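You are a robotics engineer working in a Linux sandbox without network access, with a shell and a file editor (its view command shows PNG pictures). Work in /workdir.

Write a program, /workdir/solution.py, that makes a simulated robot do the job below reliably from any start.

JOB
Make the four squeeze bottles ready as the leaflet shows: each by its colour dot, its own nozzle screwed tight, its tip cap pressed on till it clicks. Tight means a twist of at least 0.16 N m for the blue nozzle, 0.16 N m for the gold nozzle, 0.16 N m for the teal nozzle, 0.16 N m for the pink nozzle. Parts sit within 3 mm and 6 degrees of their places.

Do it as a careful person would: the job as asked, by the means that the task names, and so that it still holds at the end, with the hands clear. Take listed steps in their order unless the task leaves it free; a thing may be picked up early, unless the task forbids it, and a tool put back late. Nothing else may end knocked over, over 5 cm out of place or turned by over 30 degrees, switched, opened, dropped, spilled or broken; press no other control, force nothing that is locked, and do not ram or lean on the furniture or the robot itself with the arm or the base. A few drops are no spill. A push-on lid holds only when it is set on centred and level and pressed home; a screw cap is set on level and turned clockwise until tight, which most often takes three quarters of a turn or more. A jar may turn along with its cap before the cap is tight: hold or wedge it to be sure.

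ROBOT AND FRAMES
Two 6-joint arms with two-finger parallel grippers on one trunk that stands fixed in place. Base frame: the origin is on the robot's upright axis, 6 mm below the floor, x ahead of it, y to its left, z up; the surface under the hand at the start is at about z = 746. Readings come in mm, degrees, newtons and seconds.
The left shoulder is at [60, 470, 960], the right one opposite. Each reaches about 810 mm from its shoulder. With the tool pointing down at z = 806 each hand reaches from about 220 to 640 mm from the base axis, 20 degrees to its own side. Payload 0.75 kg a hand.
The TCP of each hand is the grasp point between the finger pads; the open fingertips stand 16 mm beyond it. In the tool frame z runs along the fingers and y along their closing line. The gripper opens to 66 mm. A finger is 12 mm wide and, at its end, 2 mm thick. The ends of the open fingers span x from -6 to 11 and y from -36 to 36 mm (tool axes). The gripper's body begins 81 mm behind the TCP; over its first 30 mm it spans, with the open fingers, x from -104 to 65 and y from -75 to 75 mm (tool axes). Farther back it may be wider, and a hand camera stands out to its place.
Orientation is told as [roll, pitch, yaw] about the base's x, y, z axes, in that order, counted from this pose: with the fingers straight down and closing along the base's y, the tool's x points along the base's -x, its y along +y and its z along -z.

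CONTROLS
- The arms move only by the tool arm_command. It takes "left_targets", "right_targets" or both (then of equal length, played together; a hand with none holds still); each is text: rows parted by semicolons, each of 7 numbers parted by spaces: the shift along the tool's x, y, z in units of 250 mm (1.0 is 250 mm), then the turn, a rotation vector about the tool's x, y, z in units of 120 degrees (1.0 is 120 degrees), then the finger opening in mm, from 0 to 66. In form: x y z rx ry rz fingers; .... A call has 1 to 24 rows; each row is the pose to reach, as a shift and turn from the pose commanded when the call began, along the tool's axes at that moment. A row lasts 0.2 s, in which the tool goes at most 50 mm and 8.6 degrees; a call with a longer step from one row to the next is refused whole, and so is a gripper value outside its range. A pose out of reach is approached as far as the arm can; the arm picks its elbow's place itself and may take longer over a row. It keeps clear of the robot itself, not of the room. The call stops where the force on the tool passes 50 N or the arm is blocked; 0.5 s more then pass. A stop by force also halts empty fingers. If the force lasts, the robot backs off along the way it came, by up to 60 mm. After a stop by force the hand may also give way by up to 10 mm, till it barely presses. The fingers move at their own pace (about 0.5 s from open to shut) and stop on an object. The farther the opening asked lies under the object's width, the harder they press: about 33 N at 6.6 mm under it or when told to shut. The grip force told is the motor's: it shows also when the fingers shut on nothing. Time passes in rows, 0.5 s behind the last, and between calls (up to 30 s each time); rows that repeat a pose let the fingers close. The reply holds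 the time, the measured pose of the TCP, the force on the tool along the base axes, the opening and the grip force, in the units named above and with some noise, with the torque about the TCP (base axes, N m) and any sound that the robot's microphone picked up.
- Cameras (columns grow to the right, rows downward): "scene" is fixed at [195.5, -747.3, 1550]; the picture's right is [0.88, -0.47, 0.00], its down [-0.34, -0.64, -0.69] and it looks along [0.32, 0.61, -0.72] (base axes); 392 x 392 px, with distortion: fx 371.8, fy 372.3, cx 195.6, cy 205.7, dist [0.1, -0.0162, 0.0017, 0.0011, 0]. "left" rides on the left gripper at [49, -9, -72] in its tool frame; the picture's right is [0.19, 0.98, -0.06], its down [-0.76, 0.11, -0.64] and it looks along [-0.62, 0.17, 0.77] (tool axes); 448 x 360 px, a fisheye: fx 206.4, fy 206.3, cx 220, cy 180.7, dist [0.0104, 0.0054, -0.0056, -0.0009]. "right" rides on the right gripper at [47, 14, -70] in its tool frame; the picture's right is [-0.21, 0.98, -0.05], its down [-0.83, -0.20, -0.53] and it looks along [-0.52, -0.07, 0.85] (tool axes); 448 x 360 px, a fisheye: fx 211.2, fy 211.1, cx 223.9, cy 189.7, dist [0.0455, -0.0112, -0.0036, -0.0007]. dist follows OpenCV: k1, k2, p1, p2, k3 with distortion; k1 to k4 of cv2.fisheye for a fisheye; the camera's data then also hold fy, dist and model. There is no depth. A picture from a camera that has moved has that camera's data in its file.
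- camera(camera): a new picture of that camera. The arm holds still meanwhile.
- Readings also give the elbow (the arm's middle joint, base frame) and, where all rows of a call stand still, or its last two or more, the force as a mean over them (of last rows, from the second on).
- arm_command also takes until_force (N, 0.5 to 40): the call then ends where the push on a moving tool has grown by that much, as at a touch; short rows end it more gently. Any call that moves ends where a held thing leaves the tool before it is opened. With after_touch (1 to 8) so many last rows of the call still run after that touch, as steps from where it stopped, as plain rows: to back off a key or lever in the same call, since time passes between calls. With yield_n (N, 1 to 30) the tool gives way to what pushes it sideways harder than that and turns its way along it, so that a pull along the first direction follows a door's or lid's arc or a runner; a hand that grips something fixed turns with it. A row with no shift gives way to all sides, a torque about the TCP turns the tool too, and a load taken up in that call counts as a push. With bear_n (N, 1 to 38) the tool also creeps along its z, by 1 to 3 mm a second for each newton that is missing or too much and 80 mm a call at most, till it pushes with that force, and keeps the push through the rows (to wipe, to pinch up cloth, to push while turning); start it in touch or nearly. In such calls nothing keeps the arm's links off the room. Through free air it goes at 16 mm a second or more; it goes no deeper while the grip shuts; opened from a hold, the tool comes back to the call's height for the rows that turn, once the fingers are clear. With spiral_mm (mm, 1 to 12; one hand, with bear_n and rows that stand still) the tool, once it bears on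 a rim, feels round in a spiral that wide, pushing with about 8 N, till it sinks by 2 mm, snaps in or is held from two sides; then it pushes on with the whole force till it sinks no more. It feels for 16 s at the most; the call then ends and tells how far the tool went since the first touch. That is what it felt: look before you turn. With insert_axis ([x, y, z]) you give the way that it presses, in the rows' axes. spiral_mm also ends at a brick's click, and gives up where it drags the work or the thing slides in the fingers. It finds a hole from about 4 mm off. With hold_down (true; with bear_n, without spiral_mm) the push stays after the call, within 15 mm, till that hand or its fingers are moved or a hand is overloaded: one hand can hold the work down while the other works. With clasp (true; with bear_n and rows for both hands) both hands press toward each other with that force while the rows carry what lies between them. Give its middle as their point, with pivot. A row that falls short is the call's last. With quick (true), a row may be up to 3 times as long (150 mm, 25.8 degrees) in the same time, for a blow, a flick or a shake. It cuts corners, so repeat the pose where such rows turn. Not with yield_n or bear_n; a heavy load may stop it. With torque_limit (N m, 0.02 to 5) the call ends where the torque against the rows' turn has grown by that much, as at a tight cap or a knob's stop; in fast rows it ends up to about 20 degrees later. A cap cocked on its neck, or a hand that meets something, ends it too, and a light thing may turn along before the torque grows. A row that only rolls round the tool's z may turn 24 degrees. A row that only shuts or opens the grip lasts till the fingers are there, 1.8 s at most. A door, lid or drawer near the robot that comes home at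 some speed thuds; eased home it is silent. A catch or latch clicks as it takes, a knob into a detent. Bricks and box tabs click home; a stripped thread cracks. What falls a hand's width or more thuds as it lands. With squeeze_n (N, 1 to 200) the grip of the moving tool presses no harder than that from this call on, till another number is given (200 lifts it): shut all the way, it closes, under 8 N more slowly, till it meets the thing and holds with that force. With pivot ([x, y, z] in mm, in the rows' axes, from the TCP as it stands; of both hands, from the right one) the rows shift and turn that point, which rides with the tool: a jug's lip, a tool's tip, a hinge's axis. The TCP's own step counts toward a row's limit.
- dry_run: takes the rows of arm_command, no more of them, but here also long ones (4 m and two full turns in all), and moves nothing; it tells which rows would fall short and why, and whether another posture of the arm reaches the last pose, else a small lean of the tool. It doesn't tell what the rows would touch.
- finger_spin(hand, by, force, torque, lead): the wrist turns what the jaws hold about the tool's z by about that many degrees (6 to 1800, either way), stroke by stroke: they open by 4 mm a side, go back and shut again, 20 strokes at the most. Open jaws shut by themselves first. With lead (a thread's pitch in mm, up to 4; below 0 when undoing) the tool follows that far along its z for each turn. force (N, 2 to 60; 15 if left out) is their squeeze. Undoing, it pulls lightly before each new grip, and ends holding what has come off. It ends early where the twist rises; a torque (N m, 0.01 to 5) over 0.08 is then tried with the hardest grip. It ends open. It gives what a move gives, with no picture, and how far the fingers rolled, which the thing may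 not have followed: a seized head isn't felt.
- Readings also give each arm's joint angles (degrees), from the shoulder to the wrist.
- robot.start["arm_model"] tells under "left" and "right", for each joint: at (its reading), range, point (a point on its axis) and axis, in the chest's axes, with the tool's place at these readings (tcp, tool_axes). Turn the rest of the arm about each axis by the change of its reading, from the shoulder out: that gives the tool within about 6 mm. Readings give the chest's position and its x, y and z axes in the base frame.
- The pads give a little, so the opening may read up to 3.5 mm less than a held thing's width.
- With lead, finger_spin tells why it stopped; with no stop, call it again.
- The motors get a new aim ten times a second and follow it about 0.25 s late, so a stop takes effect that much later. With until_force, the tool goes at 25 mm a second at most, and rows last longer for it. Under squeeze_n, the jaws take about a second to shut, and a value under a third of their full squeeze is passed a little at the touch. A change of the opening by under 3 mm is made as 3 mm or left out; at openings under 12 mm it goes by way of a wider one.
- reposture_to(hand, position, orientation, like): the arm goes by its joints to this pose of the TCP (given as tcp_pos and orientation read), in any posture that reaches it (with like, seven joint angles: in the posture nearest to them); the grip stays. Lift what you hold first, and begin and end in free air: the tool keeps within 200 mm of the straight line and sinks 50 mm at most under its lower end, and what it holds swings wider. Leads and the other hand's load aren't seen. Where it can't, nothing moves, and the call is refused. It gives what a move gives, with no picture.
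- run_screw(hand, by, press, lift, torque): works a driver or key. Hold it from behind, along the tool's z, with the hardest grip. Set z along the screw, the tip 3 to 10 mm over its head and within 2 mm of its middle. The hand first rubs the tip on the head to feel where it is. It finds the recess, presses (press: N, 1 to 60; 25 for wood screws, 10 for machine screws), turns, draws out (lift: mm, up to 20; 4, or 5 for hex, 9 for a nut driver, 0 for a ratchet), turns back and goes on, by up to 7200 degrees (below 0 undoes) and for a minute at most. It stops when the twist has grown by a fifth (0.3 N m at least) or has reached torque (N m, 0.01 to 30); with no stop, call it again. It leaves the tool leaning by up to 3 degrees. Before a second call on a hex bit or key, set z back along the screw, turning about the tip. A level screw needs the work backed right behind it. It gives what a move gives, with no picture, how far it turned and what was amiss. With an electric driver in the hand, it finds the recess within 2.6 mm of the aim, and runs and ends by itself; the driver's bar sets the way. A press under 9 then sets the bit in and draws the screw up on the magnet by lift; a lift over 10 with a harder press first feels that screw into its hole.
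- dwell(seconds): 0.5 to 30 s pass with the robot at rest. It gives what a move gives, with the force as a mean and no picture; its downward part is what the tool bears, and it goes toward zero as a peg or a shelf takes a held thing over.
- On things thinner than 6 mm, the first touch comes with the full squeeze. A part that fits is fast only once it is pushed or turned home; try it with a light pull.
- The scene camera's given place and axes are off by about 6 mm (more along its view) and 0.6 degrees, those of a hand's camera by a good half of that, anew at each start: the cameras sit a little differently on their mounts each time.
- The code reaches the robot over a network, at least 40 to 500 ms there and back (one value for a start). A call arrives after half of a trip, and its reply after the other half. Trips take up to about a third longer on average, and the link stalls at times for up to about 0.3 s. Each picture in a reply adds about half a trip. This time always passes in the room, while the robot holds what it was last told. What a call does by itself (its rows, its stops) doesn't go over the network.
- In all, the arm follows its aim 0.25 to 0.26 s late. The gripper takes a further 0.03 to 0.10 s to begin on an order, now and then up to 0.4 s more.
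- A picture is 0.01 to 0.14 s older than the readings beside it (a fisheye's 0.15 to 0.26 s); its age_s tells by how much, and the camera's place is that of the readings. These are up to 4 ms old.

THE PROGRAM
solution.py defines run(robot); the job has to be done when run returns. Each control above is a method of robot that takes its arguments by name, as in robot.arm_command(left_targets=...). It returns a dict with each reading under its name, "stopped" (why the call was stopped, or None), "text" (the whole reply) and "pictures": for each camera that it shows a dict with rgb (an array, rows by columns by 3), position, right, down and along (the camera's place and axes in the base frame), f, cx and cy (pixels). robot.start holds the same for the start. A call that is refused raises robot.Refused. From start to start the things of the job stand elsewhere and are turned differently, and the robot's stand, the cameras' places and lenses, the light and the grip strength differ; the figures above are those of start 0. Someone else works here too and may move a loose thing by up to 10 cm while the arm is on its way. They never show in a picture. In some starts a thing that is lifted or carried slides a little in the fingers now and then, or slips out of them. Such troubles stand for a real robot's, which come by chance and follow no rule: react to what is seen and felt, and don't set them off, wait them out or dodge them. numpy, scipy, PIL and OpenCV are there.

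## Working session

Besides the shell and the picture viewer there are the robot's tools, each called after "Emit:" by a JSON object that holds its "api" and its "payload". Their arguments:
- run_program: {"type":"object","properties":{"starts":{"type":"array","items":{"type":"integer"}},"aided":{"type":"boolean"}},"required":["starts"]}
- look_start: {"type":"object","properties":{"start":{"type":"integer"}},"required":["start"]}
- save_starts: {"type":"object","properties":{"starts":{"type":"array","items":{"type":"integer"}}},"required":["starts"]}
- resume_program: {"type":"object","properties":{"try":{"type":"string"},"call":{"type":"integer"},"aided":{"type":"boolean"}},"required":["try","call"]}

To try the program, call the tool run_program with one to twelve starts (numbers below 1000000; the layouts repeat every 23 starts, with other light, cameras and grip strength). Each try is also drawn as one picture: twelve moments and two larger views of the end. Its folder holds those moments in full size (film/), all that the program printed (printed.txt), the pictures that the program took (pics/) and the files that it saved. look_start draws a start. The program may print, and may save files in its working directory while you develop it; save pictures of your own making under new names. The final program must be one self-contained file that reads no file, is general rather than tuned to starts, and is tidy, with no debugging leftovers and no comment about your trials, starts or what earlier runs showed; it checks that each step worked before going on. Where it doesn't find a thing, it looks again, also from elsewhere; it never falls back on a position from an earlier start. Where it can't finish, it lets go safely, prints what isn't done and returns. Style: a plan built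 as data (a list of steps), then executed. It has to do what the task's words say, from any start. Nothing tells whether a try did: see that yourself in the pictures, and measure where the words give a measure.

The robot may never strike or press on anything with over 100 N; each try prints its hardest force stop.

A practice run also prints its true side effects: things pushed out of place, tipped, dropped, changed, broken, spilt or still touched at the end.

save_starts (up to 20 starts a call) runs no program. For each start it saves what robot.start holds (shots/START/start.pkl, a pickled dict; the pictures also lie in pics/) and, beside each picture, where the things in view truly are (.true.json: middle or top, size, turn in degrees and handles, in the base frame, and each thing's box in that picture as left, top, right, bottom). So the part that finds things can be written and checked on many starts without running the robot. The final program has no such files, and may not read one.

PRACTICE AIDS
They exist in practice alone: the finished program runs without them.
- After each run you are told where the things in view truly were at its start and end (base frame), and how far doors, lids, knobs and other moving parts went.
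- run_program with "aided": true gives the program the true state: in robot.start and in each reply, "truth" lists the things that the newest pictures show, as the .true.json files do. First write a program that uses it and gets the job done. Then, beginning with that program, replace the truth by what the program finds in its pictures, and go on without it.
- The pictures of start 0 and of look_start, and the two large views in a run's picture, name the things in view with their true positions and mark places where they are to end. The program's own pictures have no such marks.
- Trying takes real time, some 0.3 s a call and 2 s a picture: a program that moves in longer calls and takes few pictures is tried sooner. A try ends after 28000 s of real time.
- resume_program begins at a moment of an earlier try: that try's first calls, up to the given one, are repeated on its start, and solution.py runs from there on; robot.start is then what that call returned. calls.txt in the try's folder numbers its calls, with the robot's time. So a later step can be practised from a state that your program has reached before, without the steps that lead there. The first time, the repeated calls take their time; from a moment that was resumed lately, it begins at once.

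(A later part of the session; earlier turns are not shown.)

```bash
cd /workdir && cat src/p8_looking.py src/p9_planning.py
```

```text
# ------------------------------------------------------------------------------------------------
# Getting about and looking
# ------------------------------------------------------------------------------------------------

class Scout:
    """Takes the hands safely to where they are wanted, and keeps the scene up to date through their cameras."""

    def __init__(self, robot):
        self.arms = [Arm(robot, side) for side in HANDS]
        self.scene = Scene(self.arms)

    def route(self, arm, goal):
        """Joint waypoints to the goal, raised at either end as far as it takes to stay clear."""
        start, best = arm.joints, (-np.inf, None)
        raised = np.array([[0, -lift, 0, 0, 0, 0] for lift in (0, 6, 12, 20, 32, 48)])
        ways = [[start + raised[a], goal + raised[b], goal] for a, b in sorted(itertools.product(range(len(raised)), repeat=2), key=sum)]
        ways += [[start + lift, np.r_[(start[0] + goal[0]) / 2, arm.home[1:]], goal + lift, goal] for lift in raised]
        for way in ways:
            path = np.vstack([np.linspace(a, b, int(joint_travel(a, b) / 1.5) + 2) for a, b in zip([start] + way, way)])
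            room = self.scene.clearance(arm, path, arm.opening, laden=True)
            needed = np.minimum(np.minimum(room[0] + joint_travel(path, start), room[-1] + joint_travel(path, goal)) - 2, 25)
            margin = min((room - needed).min(), joint_room(path).min() - min(joint_room(path[[0, -1]]).min(), 0) + 3)
            if margin >= 0:
                return way
            best = max(best, (min(room.min(), margin + 25), way), key=lambda option: option[0])
        if best[0] < 0:
            raise Setback(f"there is no clear way for the {arm.side} arm")
        return best[1]

    def go(self, arm, goal):
        """Takes one arm to the joints, after parking the other."""
        for other in self.arms:
            if other is not arm and joint_travel(other.joints, other.home) > 5:
                other.swing(self.route(other, other.home))
        arm.swing(self.route(arm, goal))

    def viewpoints(self, arm, points, distance, without):
        """Joints from which the camera has all the points in sight, with the camera's offset from them for each."""
        spot, sample_view = points.mean(0), View(arm.picture, arm.kinematics, arm.joints, arm.opening)
        azimuth, tilt, roll, away = grid(range(0, 360, 30), (8, 22, 36, 50, 62), range(0, 360, 45), distance * np.array([1, 1.35, 1.9])).T
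        poses = arm.facing(spot, away, tool_axes(azimuth, tilt, roll))
        q = arm.kinematics.joints_for(poses)
        good = (joint_room(q) > 4) & sample_view.sees(carry(sample_view.tool @ inverse(poses), points)).all(1)
        q, offsets = q[good], place(poses[good] @ arm.kinematics.true_mount()) - spot
        sight = spot + np.linspace(0.1, 1, 14)[:, None, None] * offsets
        good = np.min([block.distance(sight) for block in self.scene.blocks(without)], (0, 1)) > 6
        good &= self.scene.clearance(arm, q, arm.opening, laden=True) > 20
        return q[good], offsets[good]

    def overview(self, arm):
        """Pictures from high up of all of the table that the arm gets over."""
        views = []
        for x, y in [(300, 560), (480, 560), (660, 560), (660, 380), (480, 380), (280, 380), (280, 190), (480, 190),
                     (660, 190), (620, 0), (520, -130), (450, 0), (290, 0)]:
            spot = np.array([x, y * arm.outward, self.scene.table])
            rotations = tool_axes(heading(spot - arm.kinematics.shoulder), np.arange(-6, 66, 3))
            q = arm.kinematics.joints_for(np.concatenate([arm.facing(spot, away, rotations) for away in (290, 360, 430)]))
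            q = q[joint_room(q) > 8]
            q = q[self.scene.clearance(arm, q, arm.opening) > 30]
            if len(q):
                self.go(arm, q[0])
                views.append(arm.look())
        return views

    def look_ahead(self, arm):
        """Pairs of pictures of the far side of the table."""
        views = []
        for y in (300, 240, 180, 120):
            self.go(arm, arm.kinematics.joints_for(frame([450, y * arm.outward, 1000], tool_axes(-35 * arm.outward, 56))))
            views.append(arm.look())
        return views

    def sight_holder(self, views):
        holder = self.scene.holder
        for view in views:
            view.locate()
            fit = search_holder(view, holder.shape, holder.table + holder.shape.height)
            if fit:
                holder.add(view, fit)

    def calibrate(self, arm, count=8):
        """Looks at the holder in postures that differ as much as can be."""
        holder, views = self.scene.holder, []
        q, offsets = self.viewpoints(arm, carry(holder.pose, holder.shape.half * grid(np.linspace(-1, 1, 7), [-1, 1], [0])), 220, [holder])
        novelty = np.full(len(q), 200.0)
        chosen = []
        while len(chosen) < min(count, len(q)):
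            chosen.append(q[np.argmax(novelty / norm(offsets))])
            novelty = np.minimum(novelty, norm((q - chosen[-1]) * [2, 1, 1, 1, 1, 0.5]))
        while chosen:
            self.go(arm, chosen.pop(joint_travel(np.array(chosen), arm.joints).argmin()))
            views.append(arm.look())
            self.sight_holder(views[-1:])
        return views

    def place_leaflet(self, series):
        points = []
        for views in series:
            for view in views:
                view.locate()
            points += [stereo_points(*pair) for pair in zip(views, views[1:])]
        self.scene.leaflet = find_leaflet(np.vstack(points), self.scene.table)

    def survey(self):
        """Calibrates both arms and finds the holder, the leaflet, the boards and the parts."""
        scene, ahead, views = self.scene, [], []
        for arm in self.arms:
            ahead.append(self.look_ahead(arm))
            self.place_leaflet(ahead)
            views += self.overview(arm)
        self.sight_holder(views)
        if scene.holder.pose is None:
            raise Setback("the holder is not to be seen")
        for arm in self.arms[::-1]:
            views += self.calibrate(arm)
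        self.place_leaflet(ahead)
        for view in views:
            view.locate()
        scene.read_dots(views)
        scene.parts = {(kind, colour): kind(colour, scene.holder.shape.scale) for kind in KINDS for colour in COLOURS}
        for part in 2 * list(scene.parts.values()):
            scene.search(part, views)
        scene.map_ground(views)

    def close_views(self, arm, points, distance, without, count=3, slant=0):
        """Pictures of the points from well apart directions, if possible that far off the vertical."""
        q, offsets = self.viewpoints(arm, points, distance, without)
        merit = 3 * np.minimum(np.degrees(np.arccos(unit(offsets)[:, 2])) - slant, 0) - 45 * norm(offsets) / distance
        views, apart = [], np.full(len(q), 55.0)
        while len(views) < min(count, len(q)):
            chosen = np.argmax(merit + apart - joint_travel(q, arm.joints) / 5)
            self.go(arm, q[chosen])
            views.append(arm.look())
            apart = np.minimum(apart, np.degrees(norm(unit(offsets) - unit(offsets[chosen]))))
        return views

    def free_arms(self, spot):
        """The arms that hold nothing, the nearest to the spot first."""
        return sorted((arm for arm in self.arms if not arm.load), key=lambda arm: norm(arm.kinematics.shoulder - spot))

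    def look_around(self, spot, without):
        """Ever more views: from round the spot, then of the whole table."""
        arms = self.free_arms(spot)
        views = self.close_views(arms[0], spot + grid([-45, 45], [-45, 45], [0]), 260, without, 4)
        yield views
        for arm in arms:
            views = views + self.overview(arm)
            yield views

    def find_holder(self):
        scene = self.scene
        for views in self.look_around(place(scene.holder.pose), [scene.holder, *(part for part in scene.parts.values() if part.seated)]):
            if views and any(scene.track_holder(views, 8, guess).sure for guess in itertools.chain([None], scene.holder_leads(views))):
                return
        raise Setback("the holder is not to be seen")

    def find(self, part, spot):
        """Looks for a loose part whose place is not known."""
        part.pose = None
        if not any(self.scene.search(part, views) for views in self.look_around(spot, [self.scene.holder, *self.scene.stack(part.colour)])):
            raise Setback(f"the {part} is not to be seen")

    def inspect(self, part):
        """Has a close look at the part and its neighbours, and follows those that have been moved."""
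        for _ in range(3):
            spot = place(part.pose)
            views = self.close_views(self.free_arms(spot)[0], carry(part.pose, part.shape.corners[::5]), 90 + 1.1 * (part.top - part.foot), [part])
            if not self.scene.search(part, views, lambda other: norm(other - spot) < 180):
                self.find(part, spot)
            elif norm(place(part.pose) - spot) < 20:
                break
        for other in self.scene.strayed(views):
            self.find(other, place(other.pose))

    def review(self, arm, part):
        """Looks whether the part is on its seat, and measures it and what is under it."""
        scene = self.scene
        part.pose, part.seated = scene.seat(part) if part.pose is None else part.pose, True
        points = place(part.pose) + grid([-20, 20], [-20, 20], [scene.holder.pose[2, 3] + 30 - part.pose[2, 3], part.top])
        views = self.close_views(arm, points, 150, [scene.holder, *scene.stack(part.colour)], 2, 30)
        if not views:
            raise Setback(f"there is no way to see the {part}'s place")
        scene.track_holder(views, 1.5)
        scene.track_stack(part.colour, views, [1.5, 1.5, 0.5, 0.1, 0.1, 1])
        fit = fit_shape(scene.solid([part]), part.pose, views, [0.5, 0.5, 2, 0.1, 0.1, 1], (6, 4, 2, 1.5))
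        part.pose = fit.pose
        if fit.quality < 0.3 or norm(gap(fit.pose, scene.seat(part))[:2]) > 4:
            part.pose, part.seated = None, False
        return part.seated


# ------------------------------------------------------------------------------------------------
# Choosing hands, grasps and the places where a part is put down on its way
# ------------------------------------------------------------------------------------------------

HOVER = 45.0
REGRASP_COST = 8.0


def way_out(tool):
    """Upward, as nearly as the fingers can slide along what is between them."""
    closing = tool[..., :3, 1]
    return unit(UP - closing * closing[..., 2:])


def cheapest(costs):
    return np.unravel_index(np.argmin(costs), np.shape(costs))


def rate_grasps(scene, arm, part, pose, grasps, lenience=0.0):
    """For each grasp and each turn about the part's axis: the cost of holding it there, and the tool's pose."""
    tools = part.alike(pose) @ inverse(np.array([grasp.grip for grasp in grasps]))[:, None]
    costs = np.full(tools.shape[:2], np.inf)
    openings = np.array([grasp.opening for grasp in grasps])
    height = part.floor(pose) - scene.table
    floor_error = 0 if scene.holder_block().distance(place(pose) - height * UP) < part.top / 2 else wrap(height, BOARD)
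    for opening in set(openings):
        rows, columns = np.nonzero((openings == opening)[:, None] & (lean(tools) > 98 - lenience))
        tool = tools[rows, columns]
        q, above = arm.kinematics.joints_for(np.stack([tool, shifted(tool, HOVER * way_out(tool))]))
        slack = np.minimum(joint_room(q), joint_room(above)) + lenience
        good = (slack > 1) & (np.abs(q - above).max(-1) < 40)
        if good.any():
            room = scene.clearance(arm, q[good], opening, [part], floor_error) + lenience
            costs[rows[good], columns[good]] = np.where(room > 1.5, 30 / np.clip(room, 1, 8) + 40 / (np.minimum(slack[good], 30) + 4), np.inf)
    return costs + [[grasp.cost] for grasp in grasps], tools


def resting_poses(scene, part):
    """Poses on free, even spots: between the arms, and in easy reach of each."""
    spots = grid(range(240, 620, 12), range(-480, 481, 12), [0])
    spots[:, 2] = scene.ground(spots)
    room = np.min([block.distance(spots + 10 * UP) for block in scene.blocks([part])], 0)
    merit = np.minimum(room, 90) + 10 * np.minimum(scene.flat[scene.cells(spots)], part.radius + 18)
    attitudes = np.vstack([[0, 0], grid(range(0, 360, 60), [90])]) if part.round else grid([0, 30, 45, 60], [0])
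    rotations = about("z", attitudes[:, 0]) @ about("y", attitudes[:, 1])
    return [pose for wanted in ([320, 0], [400, 230], [400, -230])
            for pose in part.resting(spots[np.argmax(merit - 0.3 * norm(spots[:, :2] - wanted))], rotations)]


class Itinerary:
    """The cheapest way for a part to its seat: in one grasp, or put down and taken anew at stops on the way."""

    def __init__(self, scene, part):
        self.scene, self.part = scene, part
        self.stops = [scene.seat(part)]
        self.ahead = np.zeros(1)       # the cost from each stop on
        self.in_hand = self.rate(self.stops[0]) + [grasp.fitting_cost for grasp in part.grasps]
        if (self.rate(part.pose) + self.in_hand).min() > 36:
            self.add_stops(resting_poses(scene, part))

    def rate(self, pose):
        return np.array([rate_grasps(self.scene, arm, self.part, pose, self.part.grasps)[0].min(1) for arm in self.scene.arms])

    def add_stops(self, poses):
        costs = np.array([self.rate(pose) for pose in poses])
        for _ in range(4):
            ahead = REGRASP_COST + lean(np.array(poses)) / 30 + (costs + self.in_hand).min((1, 2))
            self.in_hand = np.minimum(self.in_hand, (costs + ahead[:, None, None]).min(0))
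        self.stops, self.ahead = self.stops + poses, np.r_[self.ahead, ahead]

    def how_to_take(self):
        """The arm, the grasp and the tool's pose for taking the part from where it is."""
        costs, tools = zip(*(rate_grasps(self.scene, arm, self.part, self.part.pose, self.part.grasps) for arm in self.scene.arms))
        costs = costs + self.in_hand[..., None]
        if costs.min() == np.inf:
            raise Setback(f"there is no way to get the {self.part} to its place")
        hand, grasp, spin = cheapest(costs)
        return self.scene.arms[hand], self.part.grasps[grasp], tools[hand][grasp, spin]

    def where_to(self, arm, width):
        """For the grip that the arm has really got: whether it can go on to the seat, and the tool's pose at the next stop."""
        for lenience in (0, 4):
            costs, tools = zip(*(rate_grasps(self.scene, arm, self.part, stop, [Grasp(arm.grip, width)], 2 + lenience) for stop in self.stops))
            costs = np.array(costs)[:, 0] + self.ahead[:, None]
            if costs.min() < np.inf:
                stop, spin = cheapest(costs)
                return stop == 0, tools[stop][0, spin]
            if len(self.stops) == 1:
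                self.add_stops(resting_poses(self.scene, self.part))
            self.ahead[1:] = np.minimum(self.ahead[1:], 500)
        raise Setback(f"there is no place to put the {self.part}")


def plan_stroke(scene, nozzle, pose):
    """The arm, the grasp, the tool's first pose and the angle for turning a nozzle clockwise, stroke by stroke."""
    grasps, options = nozzle.turning_grasps, []
    for arm in scene.arms:
        costs, tools = rate_grasps(scene, arm, nozzle, pose, grasps)
        q = arm.kinematics.joints_for(tools)
        pace = np.nan_to_num(np.abs(q - np.roll(q, 1, 1)).max(-1), nan=999)
        steps = np.where(pace < 35, np.maximum(costs, np.roll(costs, 1, 1)) + pace / 10, np.inf) + (180 - lean(tools)) / 15
        worst = steps
        for count in range(2, 15):
            worst = np.maximum(worst, np.roll(steps, count - 1, 1))
            options.append((worst.min() + 70 / count, arm, grasps[cheapest(worst)[0]], tools[cheapest(worst)], 10 * count))
    cost, *stroke = min(options, key=lambda option: option[0])
    if cost == np.inf:
        raise Setback(f"there is no room to turn the {nozzle}")
    return stroke
```

```bash
cd /workdir && cat src/pa_work.py src/pb_plan.py
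```

```text
# ------------------------------------------------------------------------------------------------
# The handiwork
# ------------------------------------------------------------------------------------------------

SNUG_TWIST, TIGHT_TWIST = 0.08, 0.22      # N m; the job asks for 0.16

# Where a part is tried, in turn, round the place where its seat is seen.
PROBES = np.vstack([np.zeros(3), 2.0 * about("z", [0, 180, 60, 240, 120, 300])[..., 0], 3.8 * about("z", np.arange(0, 1800, 150))[..., 0]])


class Worker(Scout):
    def reach_over(self, arm, part, grasp, tool):
        """Brings the open hand over the part; gives the tool's pose for the grasp as a last look corrects it."""
        if arm.load:
            raise Setback(f"the {arm.side} hand is not free")
        arm.set_fingers(grasp.opening)
        self.go(arm, arm.kinematics.joints_for(shifted(tool, HOVER * way_out(tool))))
        view, spot = arm.look(), place(part.pose)
        if part.seated:
            fit = self.scene.track_stack(part.colour, [view], view.across(spot, 2, 0.05))
        else:
            fit = fit_shape(part.shape, part.pose, [view], view.across(spot, 3, 0.3), (8, 5, 3, 2, 1.5), [self.scene.open_to(view, spot, [part])])
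        shift = place(fit.pose) - spot
        if fit.quality < 0.3 or norm(shift) > 5:
            grasp.cost += 2
            raise Setback(f"the {part} has moved")
        part.pose = frame(spot + shift, axes(part.pose))
        return shifted(tool, shift)

    def close_on(self, arm, part, grasp, tool, squeeze):
        """Brings the open fingers round the part and shuts them."""
        if norm(place(arm.pose) - place(tool)) > 15:
            arm.slide(shifted(tool, 6 * way_out(tool)))
        arm.settle(tool)
        arm.set_fingers(0, squeeze)
        if not -4.5 < arm.opening - grasp.width < 2.5:
            grasp.cost += 5
            raise Setback(f"the fingers did not get a proper hold of the {part}")

    def release(self, arm, part):
        """Opens the fingers, again and again if the part is seen to cling to one of them."""
        width = arm.opening
        for again in range(4):
            if again:
                arm.set_fingers(0, 8)
            for more in (5, 15):
                arm.set_fingers(min(width + more, WIDE_OPEN))
            view, spot = arm.look(), place(part.pose)
            closing = view.tool[:3, 1]
            stayed, *clinging = (fit_shape(part.shape, shifted(part.pose, side * closing), [view], view.across(spot, 1.5, 2), (8, 5, 3, 2, 1.5))
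                                 for side in (0, -7, 7))
            if not any(fit.quality > stayed.quality - 0.05 and fit.sure and abs((place(fit.pose) - spot) @ closing) > 4.5 for fit in clinging):
                return

    def let_go(self, arm, part=None):
        """Opens the fingers and draws them off upward."""
        if arm.load:
            part, arm.load = arm.load, None
            part.pose = part.at_rest(arm.pose @ arm.grip)
        if arm.asked_opening == 0 and part:
            self.release(arm, part)
        elif arm.asked_opening == 0:
            arm.set_fingers(min(arm.opening + 15, WIDE_OPEN))
        self.rise(arm, way_out(arm.pose))

    def rise(self, arm, way=UP):
        for distance in (HOVER, HOVER / 2):
            target = shifted(arm.pose, distance * way)
            if joint_room(arm.kinematics.joints_for(target)) > -6:
                return arm.slide(target)
        arm.swing([arm.joints - [0, 5, 0, 0, 0, 0]])

    def check_grip(self, arm):
        """Measures how the part sits in the fingers, where it may have slid; gives the view."""
        part = arm.load
        if arm.opening < 4:
            part.pose = arm.load = None
            raise Setback(f"the {part} has slipped out of the fingers")
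        view = arm.look()
        expected = view.tool @ arm.grip
        fit = fit_shape(part.shape, expected, [view], view.across(place(view.tool), 1.0, 0.4), (5, 3, 2, 1.5))
        sliding = np.kron(np.eye(2), axes(view.tool)) * [3, 0.5, 3, 0.5, 8, 0.5]
        slid = max((fit_shape(part.shape, nudged(expected, sliding @ [x, 0, z, 0, 0, 0]), [view], sliding, (12, 8, 5, 3, 2, 1.5),
                              expected=expected) for x, z in ((0, 0), (2, 1), (-2, 1), (0, 3))), key=lambda each: each.quality)
        if slid.quality > fit.quality + (0.04 if norm(place(slid.pose) - place(fit.pose)) > 2 + part.radius / 10 else 0.2):
            fit = slid
        part.pose, arm.grip = fit.pose, inverse(view.tool) @ fit.pose
        return view

    def pick_up(self, arm, part, grasp, tool):
        self.close_on(arm, part, grasp, self.reach_over(arm, part, grasp, tool), LIGHT_GRIP)
        change = gap(part.nearest_alike(inverse(arm.pose) @ part.pose, grasp.grip), grasp.grip)
        arm.load, arm.grip = part, nudged(grasp.grip, change * [1, 0, 1, 0, 1, 0])     # the pads square up the rest
        self.rise(arm)
        self.check_grip(arm)

    def put_down(self, arm, tool):
        pose = tool @ arm.grip
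        self.go(arm, arm.kinematics.joints_for(shifted(tool, 30 * UP)))
        self.check_grip(arm)
        arm.lower(shifted(pose @ inverse(arm.grip), -1.5 * UP), 1.5)
        arm.ease_off()
        self.let_go(arm)

    def sight_seat(self, arm, view):
        """With the part held over its seat: the tool's pose that puts it there, from one picture of both."""
        part, scene = arm.load, self.scene
        fits = [scene.track_holder([view], 1)]
        if scene.stack(part.colour):
            fits.append(scene.track_stack(part.colour, [view], view.across(place(scene.stack(part.colour)[-1].pose), 1, 0.05)))
        if fits[-1].refuted:
            raise Setback(f"the seat of the {part} has moved")
        return part.nearest_alike(scene.seat(part), view.tool @ arm.grip) @ inverse(arm.grip)

    def came_along(self, part, view, lift):
        """Whether what is under the held part has been lifted with it, which shows that the two are joined."""
        stack = self.scene.stack(part.colour)
        if not stack:
            return False
        solid, pose, mask = self.scene.solid(stack), stack[-1].pose, view.without([carry(part.pose, 1.1 * part.shape.corners)])
        stayed, lifted = (fit_shape(solid, each, [view], view.across(place(pose), 1, 0.05), masks=[mask]) for each in (pose, shifted(pose, lift)))
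        return lifted.quality > stayed.quality + 0.1

    def feel_way_in(self, arm):
        """Lowers the held part at one place after the other until it goes in; gives the tool's pose for its seat."""
        part = arm.load
        entry = part.ENTRY * part.scale
        view, arm.sounds = self.check_grip(arm), ""
        for probe in PROBES:
            tool = self.sight_seat(arm, view)
            height = arm.lower(shifted(tool, probe), entry)
            if height < entry - max(3.5, entry / 4) or arm.clicked:
                return tool
            touch = arm.pose
            arm.settle(shifted(touch, 13 * UP), 1.5)
            view = self.check_grip(arm)
            if self.came_along(part, view, place(view.tool) - place(touch)):
                arm.lower(shifted(touch, -UP), 1)
                return touch
            if height > entry + 7:
                break
        raise Setback(f"the {part} does not go in")

    def set_in_place(self, arm, tool):
        part = arm.load
        self.go(arm, arm.kinematics.joints_for(shifted(tool, (part.ENTRY + 17) * UP)))
        arm.slide(shifted(tool, (part.ENTRY + 13) * UP))
        self.push_home(arm, part, self.feel_way_in(arm))
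        self.let_go(arm)
        if not self.review(arm, part):
            raise Setback(f"the {part} has not stayed in its place")

    def push_home(self, arm, part, tool):
        if isinstance(part, Cap):
            arm.set_fingers(0)
            part.fast = arm.press(range(6, 39, 4), lambda: arm.clicked)
        else:
            arm.press((3, 6, 9), lambda: arm.height_over(tool) < 1.5)

    def mount(self, part):
        """Gets the part to its seat."""
        for _ in range(5):
            seat = place(self.scene.seat(part))
            if part.pose is None and not self.review(self.free_arms(seat)[0], part):
                self.find(part, seat)
            if part.seated:
                return
            part.fast, part.turned = False, 0
            self.inspect(part)
            itinerary = Itinerary(self.scene, part)
            arm, grasp, tool = itinerary.how_to_take()
            self.pick_up(arm, part, grasp, tool)
            arrives, tool = itinerary.where_to(arm, grasp.width)
            (self.set_in_place if arrives else self.put_down)(arm, tool)
        if not part.seated:
            raise Setback(f"the {part} has not got to its place")

    def tighten(self, nozzle):
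        """Runs the nozzle down until it is snug, then tightens it in a short stroke of its own."""
        if nozzle.fast:
            return
        scene = self.scene
        arm, grasp, tool, span = plan_stroke(scene, nozzle, shifted(scene.seat(nozzle), -nozzle.THREAD * UP))
        tool = self.reach_over(arm, nozzle, grasp, tool)

        def arc(angles, heights):
            return tool @ grasp.grip @ frame(np.multiply.outer(heights, UP), about("z", np.negative(angles))) @ inverse(grasp.grip)

        stops, height = 0, span / 360 * nozzle.LEAD
        for _ in range(int(900 / span) + 8):
            firm = stops > 0 or nozzle.turned > 1.2 * nozzle.TURNS
            self.close_on(arm, nozzle, grasp, arc(0, height), FULL_GRIP if firm else LIGHT_GRIP)
            angles = np.linspace(0, min(span, 30), 16)[1:] if firm else np.linspace(0, span, int(span / 6.5) + 2)[1:]
            sinking = angles / 360 * nozzle.LEAD + np.minimum(angles / 10, 1)
            arm.trace(arc(angles, height - sinking), free=False, torque_limit=TIGHT_TWIST if firm else SNUG_TWIST)
            angle, stops = max(-gap(arm.pose, tool)[5], 1), stops + 1 if arm.reply["stopped"] else 0
            nozzle.screw_down(angle)
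            early = nozzle.turned < 0.85 * nozzle.TURNS
            nozzle.fast = firm and stops > 3 * early
            if stops and early:                      # a fingertip that rubs on the bottle stops a stroke, too
                height = min(height + 1, 4)
            elif firm and not stops and not early:   # too high up, the fingers slip
                height = max(height - 1, -3)
            if nozzle.fast:
                break
            if firm:
                self.release(arm, nozzle)
            else:
                arm.set_fingers(grasp.opening)
            arm.trace(arc(np.linspace(angle, 0, int(angle / 7.5) + 2)[1:], height))
        self.let_go(arm, nozzle)
        if not self.review(arm, nozzle) or nozzle.pose[2, 3] > scene.seat(nozzle)[2, 3] - nozzle.THREAD / 2:
            nozzle.fast = False
        if not nozzle.fast:
            raise Setback(f"the {nozzle} has not come tight")

    def click(self, cap):
        """Takes hold of a cap that is on its tip but has not clicked, and presses it again."""
        if not cap.fast:
            arm, grasp, tool = Itinerary(self.scene, cap).how_to_take()
            self.close_on(arm, cap, grasp, self.reach_over(arm, cap, grasp, tool), LIGHT_GRIP)
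            arm.sounds = ""
            self.push_home(arm, cap, tool)
            self.let_go(arm, cap)
            if not (self.review(arm, cap) and cap.fast):
                raise Setback(f"the {cap} has not clicked")

    def recover(self):
        """After a setback: lifts the hands away, makes sure of the holder's place and puts down what is held."""
        for arm in self.arms:
            if arm.load:
                self.rise(arm)
                self.check_grip(arm)
            elif arm.asked_opening == 0 or self.scene.clearance(arm, arm.joints[None], arm.opening)[0] < 15:
                self.let_go(arm)
        self.find_holder()
        for arm in self.arms:
            if arm.load:
                itinerary = Itinerary(self.scene, arm.load)
                itinerary.ahead[0] = np.inf
                self.put_down(arm, itinerary.where_to(arm, arm.opening)[1])

    def park(self):
        """Takes the hands out of the way; what is still held is first lowered onto whatever is under it."""
        for arm in self.arms:
            if arm.load:
                arm.lower(shifted(arm.pose, (self.scene.table - arm.load.floor(arm.pose @ arm.grip)) * UP), np.inf)
                self.let_go(arm)
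            arm.swing(self.route(arm, arm.home))


# ------------------------------------------------------------------------------------------------
# The plan
# ------------------------------------------------------------------------------------------------

ROUNDS, ATTEMPTS = 3, 3


@dataclass
class Step:
    wording: str
    part: Part
    actions: tuple       # methods of the worker, each of which checks its own result
    after: "Step"        # the step that this one builds on, if any
    done: bool = False


def make_plan(scene):
    """The leaflet's three stages, each a list of steps that begins with the pocket hardest to reach."""
    def reach(colour):
        return min(norm(place(scene.seat(scene.parts[Bottle, colour])) - arm.kinematics.shoulder) for arm in scene.arms)

    colours = sorted(COLOURS, key=reach, reverse=True)
    stages = [[None] * len(colours)]
    for kind, wording, actions in ((Bottle, "stand the {} by its dot", (Worker.mount,)),
                                   (Nozzle, "screw the {} on tight", (Worker.mount, Worker.tighten)),
                                   (Cap, "press the {} on till it clicks", (Worker.mount, Worker.click))):
        parts = [scene.parts[kind, colour] for colour in colours]
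        stages.append([Step(wording.format(part), part, actions, after) for part, after in zip(parts, stages[-1])])
    return stages[1:]


def attempt(robot, action, *arguments):
    """Tells whether the action went through."""
    try:
        action(*arguments)
    except (Setback, robot.Refused) as trouble:
        print(f"Setback: {trouble}")
        return False
    return True


def carry_out(robot, worker, stage):
    """Tries each step a few times, and comes back to it after the others, which may have been in its way."""
    for step in ROUNDS * stage:
        for _ in range(ATTEMPTS):
            if not step.done and (step.after is None or step.after.done):
                step.done = all(attempt(robot, action, worker, step.part) for action in step.actions)
                if not step.done:
                    any(attempt(robot, worker.recover) for _ in range(ATTEMPTS))


def run(robot):
    worker = Worker(robot)
    if any(attempt(robot, worker.survey) for _ in range(ATTEMPTS)):
        plan = make_plan(worker.scene)
        for stage in plan:
            carry_out(robot, worker, stage)
        left = [step.wording for stage in plan for step in stage if not step.done]
    else:
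        left = ["the whole job"]
    attempt(robot, worker.park)
    print("Not done: " + "; ".join(left) if left else "All four bottles are ready.")
```

```bash
cd /workdir && cat exp/e5.py exp/hook.py exp/dev.py exp/cfg.py dev.sh exp/ed.py exp/tr.sh; cat exp/lib.py
```

```text
def run(robot):
    np.set_printoptions(precision=2,suppress=True,linewidth=200)
    a=Arm(robot,'right'); K=a.kinematics; P=frame([560,-300,960],tool_axes(15,15)); q=K.read_joints(P); print(q)
    a.swing([q]); qu=K.read_joints(shifted(P,[-12,-8,20])); w=np.sign(q-qu); lo,hi=a.aims_for(q,w),a.aims_for(qu,-w)
    def rep(aim):
        pose=K.read_pose(aim); o=Rotation.from_matrix(axes(pose)@about('y',180)).as_euler('xyz',degrees=True)
        a.reply=robot.reposture_to(hand='right',position=place(pose).tolist(),orientation=o.tolist(),like=a.reading('joint angles').tolist()); a.aim=aim
    def test(name,f,n=14):
        E=[]; t=0
        for i in range(n):
            a.send([hi]); t0=a.reply['t']; f(); t+=a.reply['t']-t0; E.append(gap(a.read_pose,P))
        print(name,np.mean(E,0)[:3],np.std(E,0),'%.1fs'%(t/n))
    test('1row',lambda:a.send([lo])); test('6rows',lambda:a.send(np.linspace(hi,lo,7)[1:])); test('2+6still',lambda:a.send([(hi+lo)/2]+[lo]*7)); test('repos',lambda:rep(lo))
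    E=[]
    for i in range(6): a.reply=robot.dwell(seconds=1); E.append(gap(a.read_pose,P))
    print('dwell',np.std(E,0)); E=[]
    for i in range(8): a.play(frame(np.zeros((2,3)))); E.append(gap(a.read_pose,P))
    print('zero rows',np.array(E)[:,:3].T)
    test('until',lambda:a.send(np.linspace(hi,lo,3)[1:],until_force=40),10)
_R=[None,None]; _T0=_time.time()
def _say(*a): print('[%d %ds]'%(_R[0].n,_time.time()-_T0),*a,flush=True)
def _short(x):
    if isinstance(x,Arm): return x.side[0].upper()
    if isinstance(x,Part): return str(x)
    if isinstance(x,Grasp): return 'pitch%d/w%d'%(round(wrap(np.degrees(np.arctan2(x.grip[0,2],x.grip[2,2]))-180)),x.width)
    if isinstance(x,np.ndarray) and x.shape==(4,4): return '%s t%d'%(place(x).round().astype(int),180-lean(x))
    if isinstance(x,(bool,np.bool_,float,int)): return '%.3g'%x
    if isinstance(x,tuple): return '('+' '.join(map(_short,x))+')'
    return ''
def _trace(cls,name,before=True,after=None):
    f=getattr(cls,name)
    def g(s,*a,**k):
        if before: _say(name,*map(_short,a))
        r=f(s,*a,**k)
        if after: _say('  ',name,'->',_short(r),after(s,*a))
        return r
    setattr(cls,name,g)
_fit=fit_shape
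def fit_shape(shape,pose,views,*a,**k):
    f=_fit(shape,pose,views,*a,**k); who=_sys._getframe(1).f_code.co_name
    if who=='<genexpr>': who=_sys._getframe(2).f_code.co_name; who=who if who in('release','came_along') else ''
    if who in('release','came_along','check_grip','reach_over','track_stack','review','track_holder'): _say('     fit',who,'q%.2f/%d'%(f.quality,f.tried),gap(f.pose,pose).round(1)); _R[0].fits.append((_R[0].n,who,[(_px(shape,pose,v),_px(shape,f.pose,v),v.n) for v in views]))
    return f
def _px(shape,pose,v): return v.project(carry(pose,shape.outline(carry(inverse(pose),[place(v.pose)])[0])[0])).astype(np.float32)
_look=Arm.look
def _look2(s): v=_look(s); v.n=_R[0].n; _R[0].log[-1]=(_sys._getframe(1).f_code.co_name,_R[0].log[-1][1]); return v
Arm.look=_look2
def _te(s,p): return terr(_R[0],s.scene,p) if 'squeeze bottle holder' in _R[0].truth else (p.pose is not None and _short(p.pose))
for _n in('mount','tighten','pick_up','put_down','set_in_place','find','find_holder','recover'): _trace(Worker,_n)
_trace(Worker,'inspect',False,lambda s,p:_te(s,p)); _trace(Worker,'review',False,lambda s,a,p:(_te(s,p),p.fast,int(p.turned),p.seated and gap(p.pose,s.scene.seat(p))[:3].round(1)))
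_trace(Worker,'check_grip',False,lambda s,a:(_te(s,a.load),place(a.grip).round(1)))
_trace(Worker,'close_on',False,lambda s,a,p,g,t,q:'w%.1f %s'%(a.opening-g.width,gap(a.pose,t).round(1)))
_trace(Worker,'survey',False,lambda s:(s.scene.dots,[_te(s,p) for p in s.scene.parts.values()]))
_trace(Arm,'lower',False,lambda s,t,c:gap(s.pose,t).round(1)); _trace(Arm,'press',False,lambda s,*a:s.sounds)
_play=Arm.play
def _play2(s,steps,**k):
    p=s.pose; _play(s,steps,**k)
    if 'torque_limit' in k: _say('     turn',k['torque_limit'],gap(s.pose,p).round(),'Mz',s.reading('ft_torque')[2],(s.reply['stopped'] or '')[:18])
    if s.reply.get('heard'): _say('     HEARD',s.reply['heard'],s.reading('contact_force'))
Arm.play=_play2
_attempt=attempt
def attempt(robot,action,*a):
    if _R[1].scene.parts: checkpoint(robot,_R[1])
    ok=_attempt(robot,action,*a); robot.fails+=not ok
    if robot.fails>=MAXFAIL or _time.time()-_T0>MAXTIME: raise SystemError('enough')
    return ok
_run,_Worker=run,Worker
def run(robot):
    robot=Logged(robot); robot.fits=[]; robot.fails=0; _R[0]=robot; _init=Worker.__init__
    if FROM: W=resumed(robot,Worker,*FROM); Worker.survey=lambda s:None
    else: W=Worker(robot)
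    _R[1]=W; Worker.__init__=lambda s,r:vars(s).update(vars(W))
    import io,contextlib; out=io.StringIO()
    try:
        with contextlib.redirect_stdout(out): _run(robot)
    except SystemError: pass
    except Exception as e: out.write(''.join('['+l+'\n' for l in _tb.format_exc().split('\n'))+'CRASH %r\n'%e)
    finally:
        open('trace.txt','w').write(out.getvalue()); robot.save(); _pk.dump(robot.fits,open('fits.pkl','wb'))
        print('\n'.join(l[:110] for l in out.getvalue().split('\n') if l and l[0]!='[')[-700:]); _say('cpu %d'%_time.process_time())
import pickle as _pk, time as _time, traceback as _tb, sys as _sys
np.set_printoptions(precision=2,suppress=True,linewidth=200)
class Logged:
    def __init__(s,r): s._r=r; s.start=r.start; s.Refused=r.Refused; s.state=dict(r.start); s.log=[('start',r.start)]; s.n=0; s.truth={t['name']:t for t in r.start.get('truth',[])}; s.moves=[]
    def __getattr__(s,k):
        if k.startswith('__'): raise AttributeError(k)
        f=getattr(s._r,k)
        def g(**kw):
            r=f(**kw); s.n+=1; s.state.update(r); s.truth.update({t['name']:t for t in r.get('truth',[])})
            if k=='camera': s.log.append((_sys._getframe(2).f_code.co_name,dict(s.state,n=s.n)))
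            else: s.moves.append((s.n,k,kw,dict({a:b for a,b in r.items() if a not in('truth','pictures')},tr={t['name']:(*t['centre'],t['tilt'],t['yaw']) for t in r.get('truth',[])})))
            return r
        return g
    def save(s): _pk.dump(s.log,open('log.pkl','wb')); _pk.dump(s.moves,open('moves.pkl','wb'))
def tname(p): return str(p).replace('bottle','squeeze bottle')
def gauge(robot,sc): return place(sc.holder.pose)-robot.truth['squeeze bottle holder']['centre']-[0,0,20*sc.holder.shape.scale]
def terr(robot,sc,p,pose=None):
    pose=p.pose if pose is None else pose
    if pose is None: return 'NONE'
    t=robot.truth.get(tname(p))
    if t is None: return '?'
    return '%s l%.0f/%d'%(np.round(carry(pose,[[0,0,(p.foot+p.top)/2]])[0]-gauge(robot,sc)-t['centre']).astype(int),lean(pose),t['tilt'])
def dump_state(S):
    sc=S.scene; K=[a.kinematics for a in S.arms]
    return _pk.loads(_pk.dumps(dict(arms=[dict({k:v for k,v in vars(a).items() if k not in('robot','kinematics','load','reply')},errors=a.kinematics.errors,mount=a.kinematics.camera_mount,load=a.load and str(a.load)) for a in S.arms],
      holder=(sc.holder.pose,sc.holder.shape.scale,[(K.index(x[0]),)+x[1:] for x in sc.holder.sightings]),leaflet=sc.leaflet and (sc.leaflet.pose,sc.leaflet.half),relief=sc.relief.astype(np.uint8),flat=np.minimum(sc.flat,255).astype(np.uint8),
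      parts={str(p):{k:v for k,v in vars(p).items() if k not in('shape','grasps','body','turning_grasps')} for p in sc.parts.values()},extra={k:v for k,v in vars(sc).items() if k in('dots',)})))
def load_state(S,d):
    sc=S.scene; K=[a.kinematics for a in S.arms]; sc.holder.pose=d['holder'][0]; sc.holder.shape=HolderShape(d['holder'][1]); sc.holder.sightings=[(K[x[0]],)+x[1:] for x in d['holder'][2]]
    sc.leaflet=d['leaflet'] and Block(*d['leaflet']); sc.relief=d['relief']*1.; sc.flat=d['flat']*1.; sc.dots=('blue','gold','teal','pink'); vars(sc).update(d['extra'])
    sc.parts={(k,c):k(c,d['holder'][1]) for k in (Bottle,Nozzle,Cap) for c in COLOURS}; N={str(p):p for p in sc.parts.values()}
    for n,p in N.items(): vars(p).update(d['parts'][n])
    for a,x in zip(S.arms,d['arms']):
        x=dict(x); a.kinematics.errors=x.pop('errors'); a.kinematics.camera_mount=x.pop('mount'); a.load=N.get(x.pop('load')); vars(a).update(x)
def resumed(robot,cls,run,n):
    first=_pk.load(open(f'/workdir/runs/{run}/log.pkl','rb'))[0][1]; now=dict(first); now.update({k:v for k,v in robot.start.items() if k!='pictures'}); robot.start=now; robot.state=dict(now); robot.log=[('start',now)]; robot.n=n
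    S=cls(robot); d=_pk.load(open(f'/workdir/runs/{run}/state{n}.pkl','rb')); load_state(S,d); robot.truth=dict(d['truth'],**robot.truth); _pk.dump(d,open(f'state{n}.pkl','wb')); return S
def checkpoint(robot,S,folder='.'): _pk.dump(dict(dump_state(S),truth=robot.truth),open(f'{folder}/state{robot.n}.pkl','wb'))
MAXFAIL,MAXTIME,FROM=8,4000,None
#!/bin/bash
# dev.sh [maxfail] [maxtime] [run call]: build with tracing
cd /workdir; echo "MAXFAIL,MAXTIME,FROM=${1:-8},${2:-2400},$( [ -n "$3" ] && echo "('$3',$4)" || echo None)" > exp/cfg.py; ./build.sh exp/dev.py exp/hook.py exp/cfg.py
def sub(f,a,b,c=1):
    import glob
    f=glob.glob('/workdir/src/'+f+'*')[0] if '/' not in f else f
    s=open(f).read(); assert a in s,(f,a); open(f,'w').write(s.replace(a,b,c))
def cut(f,a,b,new):
    import glob
    f=glob.glob('/workdir/src/'+f+'*')[0] if '/' not in f else f
    s=open(f).read(); i=s.index(a); j=s.index(b,i+1) if b else len(s); open(f,'w').write(s[:i]+new+s[j:])
#!/bin/bash
# tr.sh run [first] [last]: compact trace
awk -v a=${2:-0} -v b=${3:-99999} '{ if ($0 ~ /^\[/) n=substr($1,2)+0; if (n>=a && n<=b) print }' /workdir/runs/$1/trace.txt | sed -E 's/^\[([0-9]+) [0-9]+s\]/\1/; s/ +/ /g; s/\[ /[/g; s/\. / /g; s/\.\]/]/g; s/ \]/]/g; s/-0([] ])/0\1/g; s/array//; s/ 0 0 0\]/]/' 
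import glob,pickle,sys,time,os
for _f in sorted(glob.glob('/workdir/src/p*.py')): exec(compile(open(_f).read(),_f,'exec'))
np.set_printoptions(precision=2,suppress=True,linewidth=200)
def load(run,name='log.pkl'): return pickle.load(open(f'/workdir/runs/{run}/{name}','rb'))
def show(name,ims,cols):
    ims=[np.ascontiguousarray(i).astype(np.uint8) for i in ims]
    while len(ims)%cols: ims.append(ims[0]*0)
    cv2.imwrite(f'/workdir/v/{name}.png',np.vstack([np.hstack(ims[i:i+cols]) for i in range(0,len(ims),cols)])[:,:,::-1])
def truths(L):
    T={}
    for tag,r in L:
        for t in r.get('truth') or []: T.setdefault(t['name'],t)
    return T
def rpose(r,h): return frame(r[h+'_tcp_pos'],Rotation.from_euler('xyz',r[h+'_orientation'],degrees=True).as_matrix()@about('y',180))
def kins(r): return {h:Kinematics([60,470 if h=='left' else -470,959.9],inverse(rpose(r,h))@camera_pose(r['pictures'][h])) for h in HANDS}
def mkview(K,r,h): return View(r['pictures'][h],K[h],K[h].read_joints(rpose(r,h)),r[h+'_grip_width'])
def calib(L,verbose=False):
    K=kins(L[0][1]); C=Calibration(list(K.values()))
    for tag,r in L:
        if tag in('view','survey'):
            h=list(r['pictures'])[0]; v=mkview(K,r,h); f=search_holder(v,C.shape,C.table+C.shape.height)
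            if verbose: print(tag[0]+h[0],'-' if f is None else '%.2f/%d'%(f.quality,f.hits),end=' ')
            if f: C.add(v,f)
    return K,C

class End(BaseException): pass
class Replay:
    class Refused(Exception): pass
    def __init__(s,run,stop=1e9):
        L=load(run); s.start=L[0][1]; s.R={r['n']:('camera',r) for t,r in L[1:]}; s.R.update({n:(k,r) for n,k,kw,r in load(run,'moves.pkl')}); s.n=0; s.stop=stop; s.truth=truths(L)
    def __getattr__(s,k):
        if k.startswith('__'): raise AttributeError(k)
        def g(**kw):
            s.n+=1
            if s.n>s.stop or s.n not in s.R or s.R[s.n][0]!=k: raise End(s.n,k)
            return s.R[s.n][1]
        return g
exec(open('/workdir/exp/dev.py').read())
def scout(run,n,at=None):
    """Worker with the state of checkpoint n and the readings of call at."""
    R=Replay(run); S=Worker(R); load_state(S,load(run,f'state{n}.pkl')); set_at(S,R,at or n); return S,R
def set_at(S,R,at):
    st=dict(R.start)
    for k in sorted(R.R):
        if k<=at: st.update(R.R[k][1])
    for a in S.arms: a.reply=st
def rows_of(R,n,run):
    kw=[m[2] for m in load(run,'moves.pkl') if m[0]==n][0]; h='left' if 'left_targets' in kw else 'right'
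    r=np.array([x.split() for x in kw[h+'_targets'].split(';')],float); return frame(250*r[:,:3],turn(120*r[:,3:6]))
```

View /workdir/start0/pics/000_scene.png

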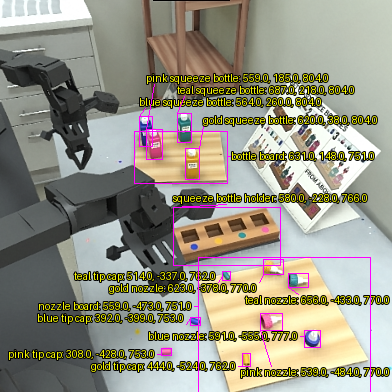

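```bash
cd /workdir && ls runs | tail -30; cat runs/039_start10/printed.txt; ls runs/038_start2; cat exp/pf.py exp/mv.py exp/tt.py exp/tw.py exp/xr.py exp/e4.py
```

```text
026_start5
027_start5
028_start5
029_start5
030_start5
031_start5
032_start5
033_start0
033_start1
033_start2
033_start3
033_start4
033_start6
034_start3
035_start3
036_start2
037_start2
038_start10
038_start11
038_start15
038_start16
038_start19
038_start2
038_start20
038_start21
038_start3
038_start6
038_start7
038_start9
039_start10
[19.21 25.14 75.07 -1.2  64.83  4.58]
1row [ 0.49 -0.19  0.26] [1.35 1.03 1.71 0.1  0.13 0.06] 0.8s
6rows [-0.71  1.13  1.69] [0.7  0.47 1.06 0.08 0.09 0.14] 1.8s
2+6still [-0.84  2.74  3.27] [1.09 0.93 1.   0.09 0.14 0.16] 2.1s
repos [-0.66 -0.35  0.26] [0.17 0.37 0.21 0.09 0.12 0.1 ] 0.9s
dwell [0.   0.   0.   0.01 0.04 0.  ]
zero rows [[-0.1 -0.1 -0.1 -0.1 -0.1 -0.1 -0.1 -0.1]
 [-0.5 -0.5 -0.5 -0.5 -0.5 -0.5 -0.5 -0.5]
 [-0.8 -0.8 -0.8 -0.8 -0.8 -0.8 -0.8 -0.8]]
until [0.19 0.06 0.18] [1.23 0.76 0.93 0.04 0.05 0.05] 2.2s
calls.txt
film
film.png
fits.pkl
log.pkl
moves.pkl
pics
printed.txt
solution.py
state1011.pkl
state1054.pkl
state1125.pkl
state113.pkl
state1167.pkl
state1208.pkl
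state182.pkl
state222.pkl
state294.pkl
state363.pkl
state399.pkl
state479.pkl
state516.pkl
state658.pkl
state666.pkl
state717.pkl
state760.pkl
state837.pkl
state875.pkl
state940.pkl
state949.pkl
state974.pkl
state983.pkl
trace.txt
from lib import *
# pf.py run n1,n2,.. [crop] [cols]: pictures with the fits drawn (red: before, green: after)
run=sys.argv[1]; L={r['n']:(t,r) for t,r in load(run)[1:]}; F=load(run,'fits.pkl'); ims=[]; crop=int(sys.argv[3]) if len(sys.argv)>3 else 0
ns=[]
for w in sys.argv[2].split(','): a,b=(w.split('-')*2)[:2] if '-' in w else (w,w); ns+=[n for n in L if int(a)<=n<=int(b)]
for n in ns:
    tag,r=L[n]; h=list(r['pictures'])[0]; im=np.asarray(r['pictures'][h]['rgb'],np.uint8); P=[(who,a,b) for m,who,vs in F for a,b,k in vs if k==n]; P=list({who:(who,a,b) for who,a,b in P[::-1]}.values())
    c=np.array([224,180]); w=360
    if crop:
        Q=[b for who,a,b in P if who!='track_holder' and len(b)]; w=crop
        if Q: c=np.vstack(Q).mean(0)
    k=330/w; o=c-w/2; im=cv2.warpAffine(im,np.array([[k,0,-o[0]*k],[0,k,-o[1]*k]]),(330,330),flags=cv2.INTER_CUBIC)
    for who,a,b in P:
        for x,y in (b-o)*k: cv2.circle(im,(int(round(x)),int(round(y))),1,(0,255,0) if who!='track_stack' else (255,0,0),-1)
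    cv2.putText(im,f"{n} {h[0]} {tag}",(2,12),0,.45,(255,255,0),1); ims.append(im)
show('a',ims,min(len(ims),int(sys.argv[4]) if len(sys.argv)>4 else 4))
from lib import *
run,a,b=sys.argv[1],int(sys.argv[2]),int(sys.argv[3])
for n,k,kw,r in load(run,'moves.pkl'):
    if a<=n<=b:
        h='left' if 'left_targets' in kw or kw.get('hand')=='left' else 'right'; rows=kw.get(h+'_targets','').split(';')
        print(n,h[0],k[:5],len(rows),rows[-1].split()[-1][:4] if rows[0] else '',{x:y for x,y in kw.items() if x in('squeeze_n','torque_limit')} or '',np.round(r[h+'_tcp_pos'],1),np.round(r[h+'_orientation']),'F',np.round(r[h+'_contact_force']),'w',r[h+'_grip_width'],r[h+'_finger_force'],r['stopped'] or '',r.get('heard') or '')
import pickle,sys
# tt.py run a b word: changes of the truth between pictures
L=pickle.load(open(f'/workdir/runs/{sys.argv[1]}/log.pkl','rb')); last={}
for t,r in L:
    o=[]
    for x in r['truth']:
        s=([int(v) for v in x['centre']],int(x['tilt']))
        if any(w in x['name'] for w in sys.argv[4].split(',')) and last.get(x['name'])!=s and int(sys.argv[2])<=r.get('n',0)<=int(sys.argv[3]): o.append('%s %s t%d y%d'%(x['name'].replace('squeeze ',''),*s,x['yaw'])); last[x['name']]=s
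    if o: print(r.get('n'),'; '.join(o))
import pickle,sys,numpy as np
# tw.py run a b colour: true holder pose and nozzle turn after each call at which they changed
run,a,b,c=sys.argv[1],int(sys.argv[2]),int(sys.argv[3]),sys.argv[4]; last=None; T={}; o=[]
w=lambda x:(x+180)%360-180
for n,k,kw,r in pickle.load(open(f'/workdir/runs/{run}/moves.pkl','rb')):
    T.update(r['tr'])
    if not all(x in T for x in('squeeze bottle holder',c+' nozzle',c+' squeeze bottle')): continue
    h,N,B=T['squeeze bottle holder'],T[c+' nozzle'],T[c+' squeeze bottle']; s=np.array([h[0],h[1],h[4],N[4]-B[4]])
    if a<=n<=b and last is not None and (np.abs(w(s-last)).max()>1 or 'torque_limit' in kw):
        o.append('%d%s%s h%d,%d,%d n%d'%(n,{.08:'L',.22:'F',None:''}.get(kw.get('torque_limit'),'T'),'!' if r['stopped'] else '',*w(s-last)))
    last=s
print(' | '.join(o).replace(' h0,0,0',''))
def run(robot):
    robot=Logged(robot); S=resumed(robot,Worker,*FROM)
    for a in S.arms: a.aim=None
    try: body(robot,S,S.scene)
    except Exception: print(_tb.format_exc()[-400:])
    robot.save()
FROM=('033_start2',396)
def body(robot,S,sc):
    a=S.arms[1]; p=sc.parts[Nozzle,'teal']; a.set_fingers(36); a.set_fingers(44)
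    home=shifted(sc.seat(p),-6*UP); arm,g,tool,span=plan_stroke(sc,p,home); P=tool@g.grip; t=robot.truth
    def st(h,sq,lim,step=2,sweep=24,pitch=round(wrap(np.degrees(np.arctan2(g.grip[0,2],g.grip[2,2]))-180)),over=6):
        G=across_axis(pitch,h,over); arc=lambda an:P@frame(rotation=about('z',np.negative(an)))@inverse(G)
        a.settle(arc(0)); a.set_fingers(0,sq); w=a.opening; y=t['teal nozzle']['yaw']-t['teal squeeze bottle']['yaw']
        a.trace(arc(np.arange(step,sweep+1,step)),False,torque_limit=lim)
        print(pitch,h,sq,'|',w,a.reading('finger_force'),bool(a.reply['stopped']),round(gap(a.pose,arc(0))[5]),a.reading('ft_torque')[2],wrap(t['teal nozzle']['yaw']-t['teal squeeze bottle']['yaw']-y),t['teal squeeze bottle']['yaw'],t['squeeze bottle holder']['yaw'])
        a.set_fingers(35); a.set_fingers(44)
    st(7,25,.22); st(7,200,.22); st(5,25,.22); st(5,200,.22); st(3,25,.22); st(3,200,.22); st(1,25,.22); st(1,200,.22)
```

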